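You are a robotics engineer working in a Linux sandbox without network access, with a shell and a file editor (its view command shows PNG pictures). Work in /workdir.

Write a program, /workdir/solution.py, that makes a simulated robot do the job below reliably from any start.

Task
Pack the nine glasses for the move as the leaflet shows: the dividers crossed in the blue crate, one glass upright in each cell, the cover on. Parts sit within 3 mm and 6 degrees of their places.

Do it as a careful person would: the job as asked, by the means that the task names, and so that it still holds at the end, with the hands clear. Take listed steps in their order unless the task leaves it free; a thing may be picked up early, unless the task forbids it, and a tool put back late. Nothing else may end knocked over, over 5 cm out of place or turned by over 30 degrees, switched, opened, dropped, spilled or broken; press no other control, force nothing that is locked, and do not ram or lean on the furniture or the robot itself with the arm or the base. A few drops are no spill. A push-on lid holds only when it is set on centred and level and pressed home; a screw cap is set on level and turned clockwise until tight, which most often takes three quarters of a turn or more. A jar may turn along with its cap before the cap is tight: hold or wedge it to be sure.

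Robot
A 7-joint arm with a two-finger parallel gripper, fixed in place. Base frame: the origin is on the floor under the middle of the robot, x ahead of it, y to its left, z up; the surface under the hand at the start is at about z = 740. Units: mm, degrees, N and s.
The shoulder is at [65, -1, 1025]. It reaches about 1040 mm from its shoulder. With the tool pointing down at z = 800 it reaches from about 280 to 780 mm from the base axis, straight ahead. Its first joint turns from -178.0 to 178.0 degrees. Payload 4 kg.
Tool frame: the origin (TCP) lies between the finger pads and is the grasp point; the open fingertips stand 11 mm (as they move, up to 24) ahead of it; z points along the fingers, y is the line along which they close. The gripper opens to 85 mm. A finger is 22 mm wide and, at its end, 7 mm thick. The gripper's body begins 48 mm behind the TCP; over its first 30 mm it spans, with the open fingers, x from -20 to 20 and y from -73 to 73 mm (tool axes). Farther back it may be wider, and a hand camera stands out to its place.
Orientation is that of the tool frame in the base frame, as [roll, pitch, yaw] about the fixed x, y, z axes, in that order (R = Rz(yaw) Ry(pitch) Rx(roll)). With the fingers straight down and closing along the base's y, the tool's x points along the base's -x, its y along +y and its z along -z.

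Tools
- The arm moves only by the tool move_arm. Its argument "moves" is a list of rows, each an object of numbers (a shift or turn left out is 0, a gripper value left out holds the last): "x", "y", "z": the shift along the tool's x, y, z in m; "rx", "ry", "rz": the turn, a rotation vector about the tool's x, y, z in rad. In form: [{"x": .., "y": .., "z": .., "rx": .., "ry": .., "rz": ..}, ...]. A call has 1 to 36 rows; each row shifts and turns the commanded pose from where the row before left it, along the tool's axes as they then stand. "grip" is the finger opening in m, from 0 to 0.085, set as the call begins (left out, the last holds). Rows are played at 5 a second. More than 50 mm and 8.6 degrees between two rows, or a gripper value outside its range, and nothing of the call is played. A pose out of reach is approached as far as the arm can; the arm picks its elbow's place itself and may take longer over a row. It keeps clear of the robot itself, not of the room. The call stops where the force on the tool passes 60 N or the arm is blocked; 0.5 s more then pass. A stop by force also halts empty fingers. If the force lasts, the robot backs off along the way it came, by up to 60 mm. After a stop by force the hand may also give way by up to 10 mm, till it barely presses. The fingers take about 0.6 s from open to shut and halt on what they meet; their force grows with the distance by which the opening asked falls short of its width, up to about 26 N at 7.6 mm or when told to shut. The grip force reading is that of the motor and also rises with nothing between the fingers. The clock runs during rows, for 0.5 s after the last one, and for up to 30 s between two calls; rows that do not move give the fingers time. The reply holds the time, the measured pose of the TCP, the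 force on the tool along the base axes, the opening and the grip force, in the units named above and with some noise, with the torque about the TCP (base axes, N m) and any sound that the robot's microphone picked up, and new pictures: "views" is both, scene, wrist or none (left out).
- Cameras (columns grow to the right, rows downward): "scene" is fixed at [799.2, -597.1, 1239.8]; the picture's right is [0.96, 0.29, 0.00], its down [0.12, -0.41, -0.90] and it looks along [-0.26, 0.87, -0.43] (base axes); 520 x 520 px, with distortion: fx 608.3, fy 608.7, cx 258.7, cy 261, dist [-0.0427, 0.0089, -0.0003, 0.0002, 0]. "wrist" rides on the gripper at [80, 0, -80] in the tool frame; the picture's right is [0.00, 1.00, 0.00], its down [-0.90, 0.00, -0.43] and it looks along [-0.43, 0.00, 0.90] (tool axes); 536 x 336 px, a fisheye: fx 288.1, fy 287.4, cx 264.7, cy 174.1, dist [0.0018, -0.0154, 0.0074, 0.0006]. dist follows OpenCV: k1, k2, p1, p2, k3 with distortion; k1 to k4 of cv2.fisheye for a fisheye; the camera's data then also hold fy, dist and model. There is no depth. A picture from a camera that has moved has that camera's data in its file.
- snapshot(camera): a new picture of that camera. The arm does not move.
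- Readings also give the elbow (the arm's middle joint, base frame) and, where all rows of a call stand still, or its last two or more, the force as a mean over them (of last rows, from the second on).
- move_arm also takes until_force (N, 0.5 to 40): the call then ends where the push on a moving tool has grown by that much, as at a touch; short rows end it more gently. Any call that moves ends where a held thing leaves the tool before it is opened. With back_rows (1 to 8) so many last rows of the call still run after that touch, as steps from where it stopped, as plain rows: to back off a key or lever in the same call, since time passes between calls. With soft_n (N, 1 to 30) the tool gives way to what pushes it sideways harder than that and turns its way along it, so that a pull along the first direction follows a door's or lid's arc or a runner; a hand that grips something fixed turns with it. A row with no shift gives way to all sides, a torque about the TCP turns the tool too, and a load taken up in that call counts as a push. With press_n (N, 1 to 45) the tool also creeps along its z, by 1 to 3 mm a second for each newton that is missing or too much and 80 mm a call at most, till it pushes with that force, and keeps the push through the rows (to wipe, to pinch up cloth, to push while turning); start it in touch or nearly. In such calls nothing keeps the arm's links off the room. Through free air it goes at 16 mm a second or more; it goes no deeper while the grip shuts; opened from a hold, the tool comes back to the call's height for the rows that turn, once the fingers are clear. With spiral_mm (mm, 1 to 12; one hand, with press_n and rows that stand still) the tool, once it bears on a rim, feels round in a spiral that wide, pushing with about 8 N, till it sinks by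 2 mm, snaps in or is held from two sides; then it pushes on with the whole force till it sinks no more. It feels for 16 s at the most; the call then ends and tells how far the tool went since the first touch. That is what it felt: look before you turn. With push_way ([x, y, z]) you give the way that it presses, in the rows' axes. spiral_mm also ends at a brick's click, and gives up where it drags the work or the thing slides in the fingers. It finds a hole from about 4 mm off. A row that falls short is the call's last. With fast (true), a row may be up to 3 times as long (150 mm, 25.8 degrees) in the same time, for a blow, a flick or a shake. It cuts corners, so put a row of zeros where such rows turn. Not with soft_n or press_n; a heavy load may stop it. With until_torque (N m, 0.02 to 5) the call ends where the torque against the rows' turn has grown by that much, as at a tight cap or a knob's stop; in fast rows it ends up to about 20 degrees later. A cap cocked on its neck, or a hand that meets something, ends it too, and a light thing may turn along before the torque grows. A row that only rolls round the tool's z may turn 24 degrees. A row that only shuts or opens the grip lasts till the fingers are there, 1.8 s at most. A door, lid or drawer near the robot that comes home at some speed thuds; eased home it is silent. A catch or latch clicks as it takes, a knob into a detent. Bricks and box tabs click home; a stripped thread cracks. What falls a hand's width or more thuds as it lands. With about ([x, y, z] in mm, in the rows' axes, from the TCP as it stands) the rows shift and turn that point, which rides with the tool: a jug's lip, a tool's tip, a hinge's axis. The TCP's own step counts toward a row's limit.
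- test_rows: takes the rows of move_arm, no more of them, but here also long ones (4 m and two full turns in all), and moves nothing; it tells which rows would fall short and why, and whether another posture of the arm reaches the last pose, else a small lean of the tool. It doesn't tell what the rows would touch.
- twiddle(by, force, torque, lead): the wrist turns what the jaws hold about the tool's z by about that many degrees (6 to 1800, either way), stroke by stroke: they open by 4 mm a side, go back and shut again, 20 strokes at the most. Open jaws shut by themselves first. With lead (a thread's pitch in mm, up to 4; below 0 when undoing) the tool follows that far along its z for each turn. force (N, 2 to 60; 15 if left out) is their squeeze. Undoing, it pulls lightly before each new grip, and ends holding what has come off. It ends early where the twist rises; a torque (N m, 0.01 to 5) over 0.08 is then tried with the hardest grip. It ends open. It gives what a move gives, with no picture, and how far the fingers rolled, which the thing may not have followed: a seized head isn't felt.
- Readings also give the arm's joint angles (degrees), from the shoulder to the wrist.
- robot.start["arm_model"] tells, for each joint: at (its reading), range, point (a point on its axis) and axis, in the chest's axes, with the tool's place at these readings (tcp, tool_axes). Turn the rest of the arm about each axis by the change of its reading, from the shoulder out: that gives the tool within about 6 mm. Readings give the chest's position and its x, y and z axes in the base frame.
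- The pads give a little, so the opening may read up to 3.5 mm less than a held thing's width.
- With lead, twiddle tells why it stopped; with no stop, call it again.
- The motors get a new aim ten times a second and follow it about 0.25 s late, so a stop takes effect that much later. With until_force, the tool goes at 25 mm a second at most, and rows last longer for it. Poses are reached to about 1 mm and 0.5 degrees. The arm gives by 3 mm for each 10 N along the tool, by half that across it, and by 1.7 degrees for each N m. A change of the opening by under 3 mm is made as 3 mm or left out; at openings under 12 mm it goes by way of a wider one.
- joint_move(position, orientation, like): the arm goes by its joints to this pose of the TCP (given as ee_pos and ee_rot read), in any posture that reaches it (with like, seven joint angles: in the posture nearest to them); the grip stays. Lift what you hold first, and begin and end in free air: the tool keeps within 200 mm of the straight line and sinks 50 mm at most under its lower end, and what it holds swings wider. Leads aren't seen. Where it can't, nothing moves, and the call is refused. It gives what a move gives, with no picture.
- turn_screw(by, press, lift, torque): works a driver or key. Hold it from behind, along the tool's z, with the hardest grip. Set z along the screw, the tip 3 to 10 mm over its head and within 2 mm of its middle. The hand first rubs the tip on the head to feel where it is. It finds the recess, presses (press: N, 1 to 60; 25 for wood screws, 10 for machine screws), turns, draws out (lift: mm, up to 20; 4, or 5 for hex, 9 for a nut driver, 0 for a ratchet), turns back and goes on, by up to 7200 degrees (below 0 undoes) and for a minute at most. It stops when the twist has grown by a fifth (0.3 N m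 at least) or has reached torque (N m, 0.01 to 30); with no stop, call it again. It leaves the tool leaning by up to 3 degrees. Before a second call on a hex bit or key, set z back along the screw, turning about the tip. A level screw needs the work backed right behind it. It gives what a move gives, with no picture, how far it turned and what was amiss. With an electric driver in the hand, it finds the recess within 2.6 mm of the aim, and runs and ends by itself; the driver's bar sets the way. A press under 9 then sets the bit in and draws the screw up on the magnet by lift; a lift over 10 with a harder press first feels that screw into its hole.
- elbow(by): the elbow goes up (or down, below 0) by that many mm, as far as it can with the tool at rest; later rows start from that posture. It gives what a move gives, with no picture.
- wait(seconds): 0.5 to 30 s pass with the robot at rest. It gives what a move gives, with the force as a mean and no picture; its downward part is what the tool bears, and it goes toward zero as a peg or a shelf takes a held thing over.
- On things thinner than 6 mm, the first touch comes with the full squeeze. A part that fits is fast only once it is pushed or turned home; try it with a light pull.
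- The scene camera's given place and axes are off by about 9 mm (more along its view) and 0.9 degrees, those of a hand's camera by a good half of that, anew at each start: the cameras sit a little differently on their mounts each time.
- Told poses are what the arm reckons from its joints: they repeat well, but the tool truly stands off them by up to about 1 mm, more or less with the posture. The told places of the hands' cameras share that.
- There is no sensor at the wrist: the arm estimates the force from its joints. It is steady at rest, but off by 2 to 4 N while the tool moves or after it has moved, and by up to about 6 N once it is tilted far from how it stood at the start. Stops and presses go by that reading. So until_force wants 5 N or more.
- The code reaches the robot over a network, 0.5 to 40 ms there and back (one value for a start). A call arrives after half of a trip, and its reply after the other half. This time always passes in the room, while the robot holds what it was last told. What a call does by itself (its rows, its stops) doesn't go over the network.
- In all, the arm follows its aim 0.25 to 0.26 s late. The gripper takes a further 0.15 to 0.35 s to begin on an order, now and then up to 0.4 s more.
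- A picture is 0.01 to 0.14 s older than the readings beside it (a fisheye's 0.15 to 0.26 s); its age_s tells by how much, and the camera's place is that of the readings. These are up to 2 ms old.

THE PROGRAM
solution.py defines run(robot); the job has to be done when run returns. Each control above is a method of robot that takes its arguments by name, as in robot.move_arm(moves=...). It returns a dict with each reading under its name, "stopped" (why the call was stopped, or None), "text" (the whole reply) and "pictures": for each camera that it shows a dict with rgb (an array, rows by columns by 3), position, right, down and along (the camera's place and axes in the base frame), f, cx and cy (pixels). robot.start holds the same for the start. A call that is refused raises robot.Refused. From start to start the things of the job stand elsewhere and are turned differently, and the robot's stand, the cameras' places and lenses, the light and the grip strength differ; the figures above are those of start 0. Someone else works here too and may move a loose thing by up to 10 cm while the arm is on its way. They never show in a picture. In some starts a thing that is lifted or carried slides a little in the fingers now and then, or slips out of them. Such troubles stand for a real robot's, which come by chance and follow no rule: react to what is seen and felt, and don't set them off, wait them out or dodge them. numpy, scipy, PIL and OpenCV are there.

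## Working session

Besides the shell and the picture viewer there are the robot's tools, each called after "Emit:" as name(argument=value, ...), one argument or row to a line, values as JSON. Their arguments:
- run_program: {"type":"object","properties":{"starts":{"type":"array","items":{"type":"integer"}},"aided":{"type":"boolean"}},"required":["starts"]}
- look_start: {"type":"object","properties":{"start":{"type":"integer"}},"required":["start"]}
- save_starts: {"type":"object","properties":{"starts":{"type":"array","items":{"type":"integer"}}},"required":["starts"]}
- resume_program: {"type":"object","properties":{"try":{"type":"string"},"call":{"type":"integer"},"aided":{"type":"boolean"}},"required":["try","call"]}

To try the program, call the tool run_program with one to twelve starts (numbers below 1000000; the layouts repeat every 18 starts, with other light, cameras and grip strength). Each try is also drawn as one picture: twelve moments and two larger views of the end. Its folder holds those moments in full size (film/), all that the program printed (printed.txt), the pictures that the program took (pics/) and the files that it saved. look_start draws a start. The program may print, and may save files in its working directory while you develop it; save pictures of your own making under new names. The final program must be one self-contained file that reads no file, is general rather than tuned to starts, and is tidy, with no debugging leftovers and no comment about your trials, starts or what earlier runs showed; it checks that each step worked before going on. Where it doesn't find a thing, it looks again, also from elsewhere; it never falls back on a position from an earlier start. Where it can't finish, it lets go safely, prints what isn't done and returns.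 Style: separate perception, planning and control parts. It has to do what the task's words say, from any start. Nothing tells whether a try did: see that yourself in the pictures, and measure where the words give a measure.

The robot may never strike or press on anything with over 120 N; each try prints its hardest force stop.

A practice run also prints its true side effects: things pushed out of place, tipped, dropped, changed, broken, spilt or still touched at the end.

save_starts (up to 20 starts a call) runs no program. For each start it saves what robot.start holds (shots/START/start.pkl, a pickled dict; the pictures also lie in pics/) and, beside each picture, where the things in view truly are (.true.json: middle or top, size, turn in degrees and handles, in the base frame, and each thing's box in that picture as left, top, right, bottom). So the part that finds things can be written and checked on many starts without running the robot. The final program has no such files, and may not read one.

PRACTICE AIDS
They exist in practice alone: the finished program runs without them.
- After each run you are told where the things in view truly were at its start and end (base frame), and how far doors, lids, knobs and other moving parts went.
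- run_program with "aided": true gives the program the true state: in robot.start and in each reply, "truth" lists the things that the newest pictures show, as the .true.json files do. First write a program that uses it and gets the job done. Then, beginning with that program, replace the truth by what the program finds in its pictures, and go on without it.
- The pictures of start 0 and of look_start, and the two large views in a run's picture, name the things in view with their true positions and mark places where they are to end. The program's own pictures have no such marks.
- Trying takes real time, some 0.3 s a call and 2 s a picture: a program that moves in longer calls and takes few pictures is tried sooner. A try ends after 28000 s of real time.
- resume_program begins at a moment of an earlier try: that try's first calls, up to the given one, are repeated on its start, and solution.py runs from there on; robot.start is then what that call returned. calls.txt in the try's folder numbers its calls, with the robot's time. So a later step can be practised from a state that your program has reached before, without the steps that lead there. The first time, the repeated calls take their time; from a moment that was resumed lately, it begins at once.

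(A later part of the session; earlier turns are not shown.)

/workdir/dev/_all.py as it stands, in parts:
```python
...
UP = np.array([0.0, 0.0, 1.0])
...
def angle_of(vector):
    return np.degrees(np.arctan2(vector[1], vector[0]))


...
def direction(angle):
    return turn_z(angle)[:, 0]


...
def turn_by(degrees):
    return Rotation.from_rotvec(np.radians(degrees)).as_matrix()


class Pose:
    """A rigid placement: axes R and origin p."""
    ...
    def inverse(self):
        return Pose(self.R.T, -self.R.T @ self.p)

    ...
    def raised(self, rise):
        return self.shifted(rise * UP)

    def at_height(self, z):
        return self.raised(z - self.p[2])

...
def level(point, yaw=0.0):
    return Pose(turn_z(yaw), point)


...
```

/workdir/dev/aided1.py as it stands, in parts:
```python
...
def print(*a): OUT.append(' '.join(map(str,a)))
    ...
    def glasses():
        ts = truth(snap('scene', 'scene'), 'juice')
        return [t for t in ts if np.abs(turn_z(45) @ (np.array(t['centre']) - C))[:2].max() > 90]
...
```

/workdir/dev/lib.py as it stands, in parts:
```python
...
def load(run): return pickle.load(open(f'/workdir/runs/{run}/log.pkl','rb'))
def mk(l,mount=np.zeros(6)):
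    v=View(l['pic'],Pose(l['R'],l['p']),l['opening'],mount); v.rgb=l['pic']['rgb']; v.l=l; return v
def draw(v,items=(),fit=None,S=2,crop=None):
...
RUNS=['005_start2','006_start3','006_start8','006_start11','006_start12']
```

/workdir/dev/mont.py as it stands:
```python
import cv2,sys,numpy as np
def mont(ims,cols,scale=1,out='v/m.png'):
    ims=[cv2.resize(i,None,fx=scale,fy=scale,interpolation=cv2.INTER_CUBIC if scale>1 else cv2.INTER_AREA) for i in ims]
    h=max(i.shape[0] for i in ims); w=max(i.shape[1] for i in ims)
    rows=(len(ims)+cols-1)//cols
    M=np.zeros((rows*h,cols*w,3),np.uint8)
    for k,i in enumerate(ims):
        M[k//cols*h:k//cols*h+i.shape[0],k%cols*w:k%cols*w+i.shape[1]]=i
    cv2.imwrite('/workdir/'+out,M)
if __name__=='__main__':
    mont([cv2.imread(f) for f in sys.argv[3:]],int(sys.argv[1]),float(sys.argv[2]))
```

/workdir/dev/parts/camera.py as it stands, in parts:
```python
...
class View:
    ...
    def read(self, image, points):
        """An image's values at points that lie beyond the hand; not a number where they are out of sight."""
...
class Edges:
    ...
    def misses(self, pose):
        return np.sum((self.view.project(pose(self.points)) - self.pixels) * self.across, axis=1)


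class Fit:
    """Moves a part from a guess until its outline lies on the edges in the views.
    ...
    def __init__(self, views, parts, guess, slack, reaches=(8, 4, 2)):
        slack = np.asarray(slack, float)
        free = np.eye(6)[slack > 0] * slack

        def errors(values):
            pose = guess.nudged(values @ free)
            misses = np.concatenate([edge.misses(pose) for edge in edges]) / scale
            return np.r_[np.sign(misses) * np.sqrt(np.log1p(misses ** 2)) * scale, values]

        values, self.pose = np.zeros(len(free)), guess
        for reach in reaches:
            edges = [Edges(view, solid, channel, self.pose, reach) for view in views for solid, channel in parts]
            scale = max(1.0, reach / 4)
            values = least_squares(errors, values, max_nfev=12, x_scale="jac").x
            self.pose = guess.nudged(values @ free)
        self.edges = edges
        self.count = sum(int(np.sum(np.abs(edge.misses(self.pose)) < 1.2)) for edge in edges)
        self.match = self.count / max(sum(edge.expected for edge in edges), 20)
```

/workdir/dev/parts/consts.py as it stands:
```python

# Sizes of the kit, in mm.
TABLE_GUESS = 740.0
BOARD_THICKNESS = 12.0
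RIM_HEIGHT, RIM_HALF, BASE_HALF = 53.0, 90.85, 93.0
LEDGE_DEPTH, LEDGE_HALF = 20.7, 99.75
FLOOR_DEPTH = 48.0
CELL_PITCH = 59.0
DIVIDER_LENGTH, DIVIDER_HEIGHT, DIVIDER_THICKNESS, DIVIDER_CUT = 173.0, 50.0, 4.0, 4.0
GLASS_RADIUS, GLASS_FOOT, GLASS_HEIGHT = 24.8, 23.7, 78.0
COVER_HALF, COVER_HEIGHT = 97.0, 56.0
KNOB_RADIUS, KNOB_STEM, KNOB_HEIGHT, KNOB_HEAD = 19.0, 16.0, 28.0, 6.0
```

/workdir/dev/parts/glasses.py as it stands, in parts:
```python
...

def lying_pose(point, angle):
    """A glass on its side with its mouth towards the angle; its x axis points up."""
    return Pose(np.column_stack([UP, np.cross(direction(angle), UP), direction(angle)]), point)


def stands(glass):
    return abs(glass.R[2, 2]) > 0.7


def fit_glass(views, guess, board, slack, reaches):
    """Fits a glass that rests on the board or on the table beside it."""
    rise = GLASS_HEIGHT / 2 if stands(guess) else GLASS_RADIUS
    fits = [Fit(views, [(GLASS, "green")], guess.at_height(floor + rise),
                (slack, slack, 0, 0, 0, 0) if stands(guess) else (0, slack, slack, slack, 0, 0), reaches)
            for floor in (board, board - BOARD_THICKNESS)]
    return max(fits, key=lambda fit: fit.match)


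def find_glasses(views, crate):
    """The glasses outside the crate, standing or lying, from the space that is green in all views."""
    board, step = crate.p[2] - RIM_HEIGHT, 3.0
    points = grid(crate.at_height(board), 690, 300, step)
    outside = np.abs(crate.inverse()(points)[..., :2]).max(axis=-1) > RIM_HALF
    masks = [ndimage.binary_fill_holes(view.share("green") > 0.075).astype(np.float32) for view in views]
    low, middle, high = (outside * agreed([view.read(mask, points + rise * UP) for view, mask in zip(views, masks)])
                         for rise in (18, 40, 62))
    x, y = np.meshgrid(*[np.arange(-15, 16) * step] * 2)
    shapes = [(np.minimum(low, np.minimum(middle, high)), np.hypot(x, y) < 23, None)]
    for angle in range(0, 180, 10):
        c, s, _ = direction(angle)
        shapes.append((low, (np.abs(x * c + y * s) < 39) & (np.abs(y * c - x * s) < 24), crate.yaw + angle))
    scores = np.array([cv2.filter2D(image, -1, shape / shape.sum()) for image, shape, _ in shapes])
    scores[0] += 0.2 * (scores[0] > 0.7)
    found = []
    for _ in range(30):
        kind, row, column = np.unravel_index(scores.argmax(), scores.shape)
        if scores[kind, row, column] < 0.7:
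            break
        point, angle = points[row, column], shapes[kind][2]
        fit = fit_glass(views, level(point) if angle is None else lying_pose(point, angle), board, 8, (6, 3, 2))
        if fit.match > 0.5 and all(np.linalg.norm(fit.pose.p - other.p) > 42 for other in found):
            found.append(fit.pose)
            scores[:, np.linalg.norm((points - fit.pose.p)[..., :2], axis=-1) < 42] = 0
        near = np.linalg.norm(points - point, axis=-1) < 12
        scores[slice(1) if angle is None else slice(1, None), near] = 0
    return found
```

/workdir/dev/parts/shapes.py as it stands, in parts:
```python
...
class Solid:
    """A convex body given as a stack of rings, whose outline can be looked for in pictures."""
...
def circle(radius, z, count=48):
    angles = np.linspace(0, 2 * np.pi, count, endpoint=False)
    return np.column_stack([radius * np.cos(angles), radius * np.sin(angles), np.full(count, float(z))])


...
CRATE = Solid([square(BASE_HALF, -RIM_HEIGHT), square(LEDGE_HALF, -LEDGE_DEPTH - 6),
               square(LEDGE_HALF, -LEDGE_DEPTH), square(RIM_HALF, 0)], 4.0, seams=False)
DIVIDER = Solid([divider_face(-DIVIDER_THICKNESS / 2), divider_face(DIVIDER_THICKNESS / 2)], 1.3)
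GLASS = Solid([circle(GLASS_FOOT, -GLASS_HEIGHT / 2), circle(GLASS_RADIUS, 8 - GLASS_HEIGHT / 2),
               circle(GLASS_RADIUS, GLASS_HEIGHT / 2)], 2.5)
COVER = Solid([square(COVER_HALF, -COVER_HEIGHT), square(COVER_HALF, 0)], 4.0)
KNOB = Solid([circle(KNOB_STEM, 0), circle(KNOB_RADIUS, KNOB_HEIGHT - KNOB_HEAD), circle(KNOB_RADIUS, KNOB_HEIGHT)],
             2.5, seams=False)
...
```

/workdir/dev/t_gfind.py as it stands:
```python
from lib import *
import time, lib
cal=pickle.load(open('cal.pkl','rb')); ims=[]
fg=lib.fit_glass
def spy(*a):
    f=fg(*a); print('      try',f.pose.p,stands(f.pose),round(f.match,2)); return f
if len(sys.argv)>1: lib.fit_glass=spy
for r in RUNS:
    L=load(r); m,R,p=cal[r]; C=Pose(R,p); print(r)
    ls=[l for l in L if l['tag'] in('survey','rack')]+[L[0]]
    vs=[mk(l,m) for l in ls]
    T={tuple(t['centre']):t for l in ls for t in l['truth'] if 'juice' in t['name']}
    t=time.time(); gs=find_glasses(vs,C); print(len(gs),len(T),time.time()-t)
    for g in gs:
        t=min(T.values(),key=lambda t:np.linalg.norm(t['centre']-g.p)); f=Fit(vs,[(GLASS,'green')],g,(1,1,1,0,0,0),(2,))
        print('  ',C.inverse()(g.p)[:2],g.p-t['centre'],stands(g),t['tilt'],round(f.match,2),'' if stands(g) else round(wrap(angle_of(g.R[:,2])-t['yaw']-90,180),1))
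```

```bash
cd /workdir/dev; python - <<'E'
s=open('parts/consts.py').read()
s=s.replace("24.8, 23.7, 78.0","24.4, 22.8, 77.5").replace("= 53.0, 90.85","= 52.4, 90.85").replace("FLOOR_DEPTH = 48.0","FLOOR_DEPTH = 47.4")
open('parts/consts.py','w').write(s)
s=open('parts/shapes.py').read()
a=s.index('GLASS = Solid'); b=s.index('COVER = Solid')
s=s[:a]+'''GLASS = Solid([circle(GLASS_FOOT, -GLASS_HEIGHT / 2), circle(GLASS_RADIUS, GLASS_HEIGHT / 2)], 2.5)
GLASS_RIM = Solid([circle(GLASS_RADIUS, GLASS_HEIGHT / 2 - 0.3), circle(GLASS_RADIUS, GLASS_HEIGHT / 2)], 2.5, seams=False)
'''+s[b:]
open('parts/shapes.py','w').write(s)
s=open('parts/camera.py').read()
s=s.replace('''        self.count = sum(int(np.sum(np.abs(edge.misses(self.pose)) < 1.2)) for edge in edges)
        self.match = self.count / max(sum(edge.expected for edge in edges), 20)''','''        hits = sum(np.sum(np.exp(-0.5 * edge.misses(self.pose) ** 2)) for edge in edges)
        self.match = hits / max(sum(edge.expected for edge in edges), 20)''')
open('parts/camera.py','w').write(s)
s=open('parts/glasses.py').read()
a=s.index('def lying_pose'); b=s.index('def find_glasses')
s=s[:a]+'''def lying_pose(point, angle):
    """A glass on its side with its mouth towards the angle; its x axis points up."""
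    taper = np.degrees((GLASS_RADIUS - GLASS_FOOT) / GLASS_HEIGHT)
    axes = np.column_stack([UP, np.cross(direction(angle), UP), direction(angle)])
    return Pose(axes @ turn_by([0, taper, 0]), point)


def stands(glass):
    return abs(glass.R[2, 2]) > 0.7


def fit_glass(views, guess, board, slack, reaches):
    """Fits a glass that rests on the board or on the table; its taper tells which way a lying one points."""
    if stands(guess):
        guesses, rise, free = [guess], GLASS_HEIGHT / 2, (slack, slack, 0, 0, 0, 0)
    else:
        guesses = [lying_pose(guess.p, angle_of(guess.R[:, 2]) + turn) for turn in (0, 180)]
        rise, free = (GLASS_RADIUS + GLASS_FOOT) / 2, (0, slack, slack, slack, 0, 0)
    fits = [Fit(views, [(GLASS, "green")], pose.at_height(floor + rise), free, reaches)
            for pose in guesses for floor in (board, board - BOARD_THICKNESS)]
    return max(fits, key=lambda fit: fit.match)


'''+s[b:]
open('parts/glasses.py','w').write(s)
E
sed -i "s/round(wrap(angle_of(g.R\[:,2\])-t\['yaw'\]-90,180),1)/round(angle_of(g.R[:,2]),1)/" t_gfind.py; python t_gfind.py | grep -v True
cat > t_gclose.py <<'E'
from lib import *
cal=pickle.load(open('cal.pkl','rb')); ims=[]
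for r in ('005_start2','006_start11','006_start12'):
    L=load(r); m,R,p=cal[r]; C=Pose(R,p); board=p[2]-RIM_HEIGHT; print(r)
    for l in L:
        tag=l['tag']
        if tag not in('lying','lying_over','tilt_over','glass_hover','glass_done'): continue
        v=mk(l,m); ts=[t for t in l['truth'] if 'juice' in t['name']]
        t=min(ts,key=lambda t:np.linalg.norm((t['centre']-v.tool.p)[:2])+1000*(t['tilt']<45)*('lying' in tag or 'tilt' in tag))
        if 'glass' not in tag:
            print('  ',tag,[round(Fit([v],[(GLASS,'green')],lying_pose(t['centre'],a).at_height(z+23.6),(0,6,6,10,0,0),(8,4,2)).match,2) for a in (135,-45) for z in(board,board-12)])
        elif tag=='glass_hover':
            g=v.tool@Pose(np.diag([1.,-1,-1]),[0,0,37])
            f=Fit([v],[(GLASS,'green'),(GLASS_RIM,'green')],g,(3,1.5,3,1,4,0),(8,4,2))
            c=Fit([v],[(CRATE,'blue')],C,(2,2,0,0,0,1),(4,2))
            print('  ',tag,f.pose.p-t['centre'],'tilt',np.degrees(g.R.T@f.pose.R[:,2])[:2],t['tilt'],round(f.match,2),'crate',C.inverse()(c.pose.p)[:2],round(c.match,2))
            if t['tilt']>1: ims.append(draw(v,[(GLASS,f.pose),(GLASS_RIM,f.pose)],f.edges,2,(135,76,395,336)))
        else:
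            q=np.round(C.inverse()(t['centre'])[:2]/59)*59; g=level(C([*q,-FLOOR_DEPTH+38.75]))
            f=Fit([v],[(GLASS_RIM,'green')],g,(3,3,2,0,0,0),(8,4,2))
            c=Fit([v],[(CRATE,'blue')],C,(2,2,0,0,0,1),(4,2))
            print('  ',tag,f.pose.p-t['centre'],'in cell',c.pose.inverse()(f.pose.p)[:2]-q,round(f.match,2),'crate',C.inverse()(c.pose.p)[:2],round(c.match,2))
if ims: mont(ims[:6],3,1)
E
python t_gclose.py
```

```text
005_start2
9 9 3.9435465335845947
   [-469.58  108.91] [ 0.12  1.11 -0.22] False 89 0.81 133.0
   [-476.54  -69.62] [ 1.26  1.48 -0.2 ] False 89 0.92 132.5
   [-468.3    55.92] [ 0.65  1.65 -0.18] False 89 0.81 127.4
006_start3
8 9 2.941192865371704
006_start8
8 9 3.135932445526123
   [-478.78   30.12] [-1.45 -0.63 -1.39] False 90 0.94 135.0
006_start11
9 9 3.0928776264190674
   [-473.13 -115.17] [ 0.26  0.29 -0.72] False 89 0.94 135.6
006_start12
9 9 3.128948926925659
   [-480.59  -65.94] [ 0.95  1.16 -0.32] False 89 0.95 130.7
005_start2
   glass_hover [ 1.5   0.62 -0.48] tilt [ 0.17 -0.15] 0 0.64 crate [-0.4   0.63] 0.83
   glass_done [2.75 0.53 1.28] in cell [3.27 3.11] 0.95 crate [-0.12  0.6 ] 0.98
   glass_hover [ 1.83  0.01 -0.39] tilt [ 0.92 -0.23] 1 0.6 crate [-0.17  0.53] 0.78
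   glass_done [2.72 0.15 1.39] in cell [0.22 0.82] 0.88 crate [-0.01  0.32] 0.95
   glass_hover [ 1.22  1.91 -1.64] tilt [ 1.41 -1.75] 0 0.5 crate [-0.18  0.58] 0.88
   glass_done [2.15 0.04 1.56] in cell [2.32 0.89] 0.87 crate [0.1  0.32] 0.95
   glass_hover [ 2.21  0.58 -0.84] tilt [ 0.65 -0.53] 0 0.69 crate [-0.15  0.72] 0.78
   glass_done [2.27 0.77 1.68] in cell [1.45 1.18] 0.96 crate [-0.39  0.58] 0.93
   glass_hover [ 1.98  0.75 -0.77] tilt [0.68 0.02] 0 0.58 crate [-0.11  0.59] 0.72
   glass_done [2.33 0.82 1.55] in cell [1.48 1.28] 0.85 crate [-0.03  0.36] 0.89
   glass_hover [ 2.    0.75 -0.47] tilt [ 1.04 -0.32] 0 0.57 crate [-0.14  0.28] 0.68
   glass_done [ 3.2  -0.13  1.48] in cell [0.16 1.16] 0.84 crate [0.15 0.31] 0.91
   lying [np.float64(0.35), np.float64(0.82), np.float64(0.44), np.float64(0.73)]
   lying [np.float64(0.25), np.float64(0.72), np.float64(0.4), np.float64(0.67)]
   lying_over [np.float64(0.22), np.float64(0.75), np.float64(0.43), np.float64(0.67)]
   lying [np.float64(0.39), np.float64(0.91), np.float64(0.54), np.float64(0.66)]
   lying [np.float64(0.37), np.float64(0.88), np.float64(0.48), np.float64(0.62)]
   lying_over [np.float64(0.28), np.float64(0.89), np.float64(0.44), np.float64(0.65)]
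   tilt_over [np.float64(0.6), np.float64(0.56), np.float64(0.92), np.float64(0.48)]
   glass_hover [ 2.11  0.18 -0.49] tilt [ 0.5  -0.25] 0 0.84 crate [-0.39  0.71] 0.75
   glass_done [ 2.73 -0.02  1.85] in cell [2.14 2.12] 0.98 crate [-0.35  0.37] 0.84
   lying [np.float64(0.34), np.float64(0.89), np.float64(0.48), np.float64(0.67)]
   lying [np.float64(0.31), np.float64(0.84), np.float64(0.45), np.float64(0.64)]
   lying_over [np.float64(0.43), np.float64(0.87), np.float64(0.44), np.float64(0.66)]
   tilt_over [np.float64(0.57), np.float64(0.56), np.float64(0.91), np.float64(0.47)]
   glass_hover [ 2.62  0.43 -0.  ] tilt [ 0.79 -0.35] 0 0.69 crate [-0.38  0.5 ] 0.61
   glass_done [2.12 0.27 1.55] in cell [0.36 1.9 ] 0.85 crate [-0.31  0.23] 0.69
   lying [np.float64(0.35), np.float64(0.89), np.float64(0.48), np.float64(0.69)]
   lying [np.float64(0.3), np.float64(0.85), np.float64(0.44), np.float64(0.68)]
   lying_over [np.float64(0.43), np.float64(0.8), np.float64(0.46), np.float64(0.69)]
   tilt_over [np.float64(0.56), np.float64(0.56), np.float64(0.9), np.float64(0.46)]
   glass_hover [ 2.29  0.51 -0.1 ] tilt [0.67 0.25] 1 0.68 crate [-0.08  0.43] 0.57
   glass_done [2.08 0.13 1.37] in cell [-0.75  1.78] 0.84 crate [-0.04  0.1 ] 0.68
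006_start11
   glass_hover [ 1.53 -0.52 -0.55] tilt [ 0.78 -0.23] 1 0.67 crate [ 0.85 -0.07] 0.78
   glass_done [ 2.13 -0.45  0.64] in cell [1.16 1.06] 0.97 crate [0.18 0.03] 0.92
   glass_hover [ 0.87 -0.34 -1.3 ] tilt [0.86 0.61] 0 0.67 crate [ 0.62 -0.19] 0.87
   glass_done [ 2.16 -0.87  0.69] in cell [1.48 2.52] 0.88 crate [ 0.52 -0.22] 0.94
   glass_hover [ 0.24 -0.91 -1.15] tilt [0.84 0.33] 0 0.66 crate [ 0.56 -0.16] 0.85
   glass_done [ 2.32 -0.41  0.72] in cell [ 0.17 -0.01] 0.86 crate [ 0.68 -0.05] 0.95
   glass_hover [ 0.97 -0.36 -0.76] tilt [0.71 0.02] 0 0.86 crate [ 0.41 -0.3 ] 0.75
   glass_done [ 2.15 -0.7   1.19] in cell [1.22 0.87] 0.95 crate [ 0.38 -0.27] 0.9
   glass_hover [ 0.61 -0.76 -1.41] tilt [ 0.63 -0.05] 0 0.68 crate [ 0.34 -0.36] 0.75
   glass_done [ 1.34 -0.32  0.73] in cell [2.15 1.87] 0.89 crate [ 0.42 -0.15] 0.89
   glass_hover [ 1.37 -0.46 -0.7 ] tilt [0.68 0.03] 0 0.64 crate [ 0.52 -0.08] 0.74
   glass_done [ 1.58 -0.88  0.7 ] in cell [2.23 1.2 ] 0.92 crate [ 0.6  -0.34] 0.89
   glass_hover [ 0.92 -0.79 -1.3 ] tilt [ 0.57 -0.24] 0 0.85 crate [ 0.31 -0.58] 0.69
   glass_done [ 2.05 -0.26  1.26] in cell [-0.4   0.94] 0.91 crate [ 0.24 -0.53] 0.73
   glass_hover [ 1.17 -0.53 -1.07] tilt [ 0.48 -0.05] 0 0.72 crate [ 0.56 -0.32] 0.56
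   glass_done [ 2.28 -0.29  0.76] in cell [1.25 2.14] 0.91 crate [ 0.61 -0.14] 0.64
   lying [np.float64(0.36), np.float64(0.92), np.float64(0.46), np.float64(0.67)]
   lying [np.float64(0.43), np.float64(0.89), np.float64(0.46), np.float64(0.68)]
   lying_over [np.float64(0.43), np.float64(0.93), np.float64(0.46), np.float64(0.65)]
   tilt_over [np.float64(0.53), np.float64(0.56), np.float64(0.85), np.float64(0.45)]
   glass_hover [ 0.97 -0.57 -0.55] tilt [0.23 0.26] 0 0.71 crate [0.76 0.22] 0.56
   glass_done [ 1.61 -0.74  0.84] in cell [0.18 0.46] 0.9 crate [ 0.58 -0.54] 0.71
006_start12
   glass_hover [ 1.9   0.2  -0.23] tilt [ 0.35 -0.08] 0 0.67 crate [0.47 0.47] 0.84
   glass_done [1.63 0.05 1.59] in cell [1.34 1.32] 0.94 crate [-0.14  0.36] 0.95
   glass_hover [ 1.01  0.28 -0.69] tilt [0.84 0.44] 0 0.57 crate [0.06 0.44] 0.85
   glass_done [ 1.33 -0.08  1.39] in cell [1.35 1.15] 0.88 crate [0.16 0.19] 0.96
   glass_hover [ 0.72  1.42 -1.46] tilt [ 1.12 -0.77] 1 0.51 crate [0.13 0.47] 0.97
   glass_done [1.53 0.27 1.21] in cell [1.7  1.28] 0.89 crate [0.1 0.4] 0.98
   glass_hover [ 1.47 -0.12 -0.7 ] tilt [-0.79  0.1 ] 1 0.67 crate [0.08 0.4 ] 0.79
   glass_done [1.69 0.62 1.4 ] in cell [1.03 1.3 ] 0.95 crate [-0.23  0.53] 0.91
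   glass_hover [ 1.36  0.09 -0.85] tilt [ 0.5  -0.04] 0 0.57 crate [0.2  0.24] 0.72
   glass_done [1.64 0.55 0.73] in cell [-0.28  1.46] 0.84 crate [0.08 0.15] 0.86
   glass_hover [ 0.21  1.38 -1.49] tilt [ 1.33 -1.24] 0 0.5 crate [0.01 0.07] 0.73
   glass_done [1.85 0.38 0.96] in cell [0.95 0.91] 0.85 crate [ 0.22 -0.04] 0.91
   glass_hover [ 1.72  0.14 -0.6 ] tilt [0.38 0.01] 0 0.8 crate [0.06 0.55] 0.73
   glass_done [2.28 0.77 1.28] in cell [0.98 1.24] 0.96 crate [0.07 0.64] 0.78
   glass_hover [ 0.87  0.01 -0.41] tilt [ 0.44 -0.06] 0 0.69 crate [-0.48  0.2 ] 0.6
   glass_done [1.37 0.59 0.9 ] in cell [0.45 1.56] 0.89 crate [-0.31  0.19] 0.69
   lying [np.float64(0.36), np.float64(0.91), np.float64(0.5), np.float64(0.66)]
   lying [np.float64(0.4), np.float64(0.89), np.float64(0.45), np.float64(0.65)]
   lying_over [np.float64(0.4), np.float64(0.9), np.float64(0.43), np.float64(0.63)]
   tilt_over [np.float64(0.6), np.float64(0.59), np.float64(0.87), np.float64(0.52)]
   glass_hover [ 0.86 -0.09 -0.04] tilt [0.83 0.38] 0 0.69 crate [0.03 0.1 ] 0.58
   glass_done [ 1.27 -0.01  1.02] in cell [0.17 0.48] 0.9 crate [0.09 0.01] 0.68
```

```bash
cd /workdir/dev; python - <<'E'
s=open('parts/shapes.py').read()
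s=s.replace("GLASS_RIM = Solid([circle(GLASS_RADIUS, GLASS_HEIGHT / 2 - 0.3), circle(GLASS_RADIUS, GLASS_HEIGHT / 2)], 2.5, seams=False)","GLASS_RIM = Solid([circle(GLASS_LIP, GLASS_HEIGHT / 2 - 0.3), circle(GLASS_LIP, GLASS_HEIGHT / 2)], 2.5, seams=False)")
open('parts/shapes.py','w').write(s)
s=open('parts/consts.py').read()
s=s.replace("GLASS_RADIUS, GLASS_FOOT, GLASS_HEIGHT = 24.4,","GLASS_LIP, GLASS_RADIUS, GLASS_FOOT, GLASS_HEIGHT = 24.7, 24.4,")
open('parts/consts.py','w').write(s)
E
cat > t_cov.py <<'E'
from lib import *
cal=pickle.load(open('cal.pkl','rb')); ims=[]
for r in RUNS[:3]:
    L=load(r); m,R,p=cal[r]; C=Pose(R,p); board=p[2]-RIM_HEIGHT; print(r)
    for l in L:
        tag=l['tag']
        if tag not in('cover_over','cover_gripped','cover_hover','cover_done'): continue
        v=mk(l,m); t=[t for t in l['truth'] if 'cover' in t['name']][0]; print(tag,t['centre'],t['yaw'],t['tilt'],t['size'],v.tool.p)
        g=level(t['centre'],t['yaw']).raised(14)
        if r==RUNS[0] or tag in('cover_over','cover_gripped'): ims.append(draw(v,[(COVER,g),(KNOB,g)],None,1))
mont(ims[:9],3,1)
E
python t_cov.py
```

```text
005_start2
cover_over [718.0, -117.0, 794.0] -147.0 0 [194.0, 194.0, 84.0] [ 717.9 -116.6  935.9]
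cover_over [718.0, -117.0, 794.0] -147.0 0 [194.0, 194.0, 84.0] [ 718.  -117.1  885.6]
cover_gripped [718.0, -117.0, 794.0] -147.0 0 [194.0, 194.0, 84.0] [ 717.8 -117.2  836.7]
cover_hover [510.0, 206.0, 895.0] -136.0 0 [194.0, 194.0, 84.0] [510.  205.8 937.9]
cover_done [510.0, 206.0, 828.0] -135.0 0 [194.0, 194.0, 84.0] [509.8 204.7 970.5]
006_start3
cover_over [811.0, -135.0, 794.0] -176.0 0 [194.0, 194.0, 84.0] [755.8 -95.3 935.8]
cover_over [811.0, -135.0, 794.0] -176.0 0 [194.0, 194.0, 84.0] [755.6 -97.1 933.8]
cover_gripped [811.0, -135.0, 794.0] -176.0 0 [194.0, 194.0, 84.0] [755.6 -97.5 929.2]
cover_hover [811.0, -135.0, 794.0] -176.0 0 [194.0, 194.0, 84.0] [545.  167.4 937.9]
cover_done [811.0, -135.0, 794.0] -176.0 0 [194.0, 194.0, 84.0] [522.4 154.6 960.6]
006_start8
cover_over [762.0, -145.0, 794.0] -9.0 0 [194.0, 194.0, 84.0] [ 752.5 -144.1  936.1]
cover_over [762.0, -145.0, 794.0] -9.0 0 [194.0, 194.0, 84.0] [ 757.7 -143.9  885.4]
cover_gripped [762.0, -145.0, 794.0] -9.0 0 [194.0, 194.0, 84.0] [ 762.6 -144.7  836.2]
cover_hover [513.0, 208.0, 895.0] 45.0 10 [194.0, 194.0, 84.0] [509.2 203.7 936.8]
cover_done [509.0, 205.0, 849.0] 56.0 0 [194.0, 194.0, 84.0] [ 501.7  198.7 1031.7]
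```

View /workdir/v/m.png

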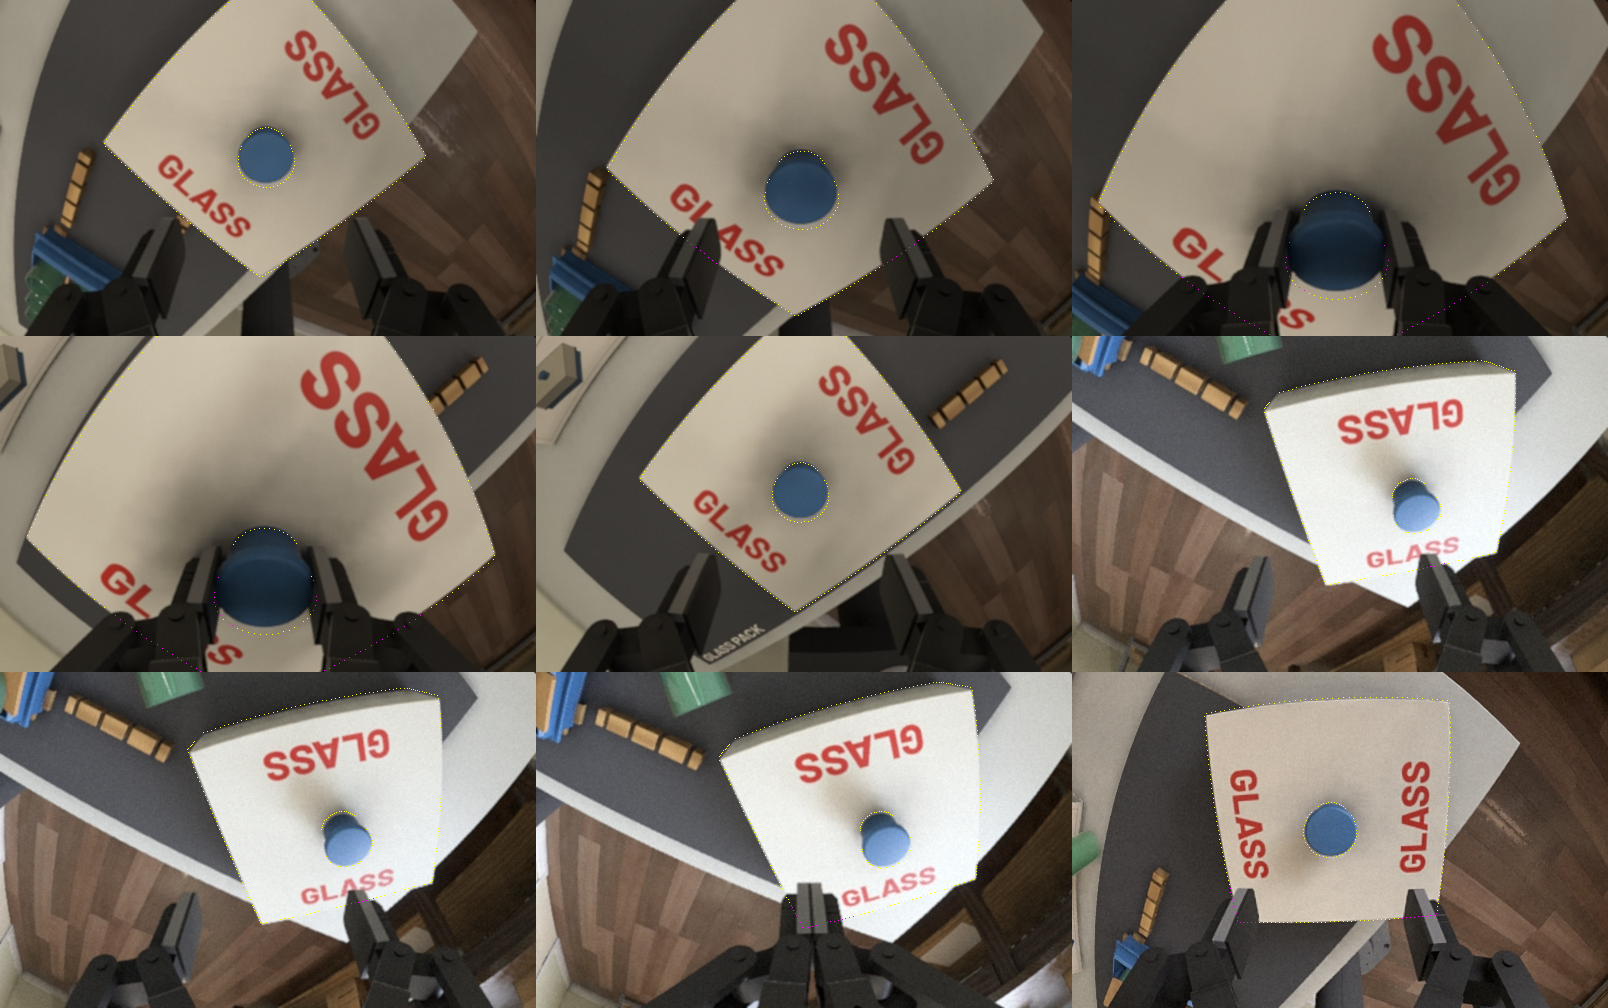

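```bash
cd /workdir/dev; grep -n "cover" ../runs/006_start8/out.txt ../runs/005_start2/printed.txt | cut -c1-200; python - <<'E'
from lib import *
L=load('006_start8'); ims=[l['pic']['rgb'][...,::-1] for l in L if l['tag'] in('cover_gripped','cover_lifted','cover_hover','cover_scene')]
L=load('005_start2'); ims+=[l['pic']['rgb'][...,::-1] for l in L if l['tag'] in('cover_scene',)]
ims+=[cv2.resize([l['pic']['rgb'][230:330,330:480,::-1] for l in L if l['tag']=='scene'][-1],None,fx=3.4,fy=3.4,interpolation=cv2.INTER_CUBIC)]
mont(ims,3,1)
E
```

```text
../runs/006_start8/out.txt:40:[('card divider', [532.0, 227.0, 806.0], -44.0, 17), ('card divider', [490.0, 185.0, 806.0], -44.0, 17), ('card divider', [529.0, 188.0, 827.0], 46.0, 150), ('card divide
../runs/006_start8/out.txt:106:cover over: t=378.3 p=[ 752.5 -144.1  936.1] F=[-1.2 -0.2  0.5] op=70.6 stop=None 
../runs/006_start8/out.txt:107:   cover_over in tool [ -3.4  -1.5 142.4] yaw -9.0 tilt 0 op 70.6 F [-1.2 -0.2  0.5]
../runs/006_start8/out.txt:108:cover over: t=379.9 p=[ 757.7 -143.9  885.4] F=[2.1 1.2 0.1] op=70.6 stop=None 
../runs/006_start8/out.txt:109:   cover_over in tool [-4.5  0.4 91.4] yaw -9.0 tilt 0 op 70.6 F [2.1 1.2 0.1]
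../runs/006_start8/out.txt:110:cover down: t=382.6 p=[ 762.8 -144.6  836.1] F=[1.  2.  0.1] op=70.6 stop=None 
../runs/006_start8/out.txt:111:   cover_gripped in tool [-4.5  0.3 42. ] yaw -9.0 tilt 0 op 37.4 F [ 0.7  1.5 -0.8]
../runs/006_start8/out.txt:112:cover up: t=387.4 p=[ 762.2 -144.8  935.3] F=[ 0.9 -0.5 -3.2] op=37.4 stop=None 
../runs/006_start8/out.txt:113:   cover_lifted in tool [-5.1  0.4 42. ] yaw -9.0 tilt 0 op 37.4 F [ 0.9 -0.5 -3.2]
../runs/006_start8/out.txt:114:cover there: t=390.8 p=[508.9 204.3 940.1] F=[ 1.9 -1.  -1.9] op=37.4 stop=None 
../runs/006_start8/out.txt:115:   cover_hover in tool [ 1.9 -0.6 42.1] yaw 45.0 tilt 10 op 37.4 F [ 1.4 -1.7 -1.8]
../runs/006_start8/out.txt:116:cover on: t=395.5 p=[509.1 203.4 931.6] F=[ 1.2  0.1 -3.1] op=37.4 stop=stopped in row 4: the force on the tool changed by as much as was asked; the commanded pose now l
../runs/006_start8/out.txt:117:   cover_done in tool [ -6.3  -0.7 182.8] yaw 56.0 tilt 0 op 70.6 F [ 0.2  1.5 -1.8]
../runs/005_start2/printed.txt:175:cover over: t=609.7 p=[ 717.9 -116.6  935.9] F=[ 0.7 -2.5 -1. ] op=70.0 stop=None 
../runs/005_start2/printed.txt:176:   cover_over in tool [ -0.3   0.6 141.9] yaw -147.0 tilt 0 op 70.0 F [ 0.7 -2.5 -1. ]
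../runs/005_start2/printed.txt:177:cover over: t=611.2 p=[ 718.  -117.1  885.6] F=[ 0.9 -1.6 -0.3] op=70.0 stop=None 
../runs/005_start2/printed.txt:178:   cover_over in tool [ 0.1  0.2 91.6] yaw -147.0 tilt 0 op 70.0 F [ 0.9 -1.6 -0.3]
../runs/005_start2/printed.txt:179:cover down: t=613.9 p=[ 717.7 -117.1  836.3] F=[ 0.1 -1.6 -0.1] op=70.0 stop=None 
../runs/005_start2/printed.txt:180:   cover_gripped in tool [ 0.3 -0.5 42.7] yaw -147.0 tilt 0 op 37.1 F [ 0.8 -1.4  1. ]
../runs/005_start2/printed.txt:181:cover up: t=618.5 p=[ 718.2 -117.3  935.9] F=[ 0.8 -1.6 -3.3] op=37.1 stop=None 
../runs/005_start2/printed.txt:182:   cover_lifted in tool [ 0.7 -0.3 42.9] yaw -148.0 tilt 1 op 37.1 F [ 0.8 -1.6 -3.3]
../runs/005_start2/printed.txt:183:   cover_hover in tool [ 0.2 -0.3 42.9] yaw -136.0 tilt 0 op 37.1 F [ 0.7 -2.7 -3.3]
../runs/005_start2/printed.txt:184:cover on: t=628.8 p=[508.9 206.2 870.7] F=[ 0.5 -2.  -2.5] op=37.1 stop=stopped in row 16: the force on the tool changed by as much as was asked; the commanded pose 
../runs/005_start2/printed.txt:185:   cover_done in tool [ -0.   -0.3 142.5] yaw -135.0 tilt 0 op 70.3 F [ 1.  -1.8 -1.1]
```

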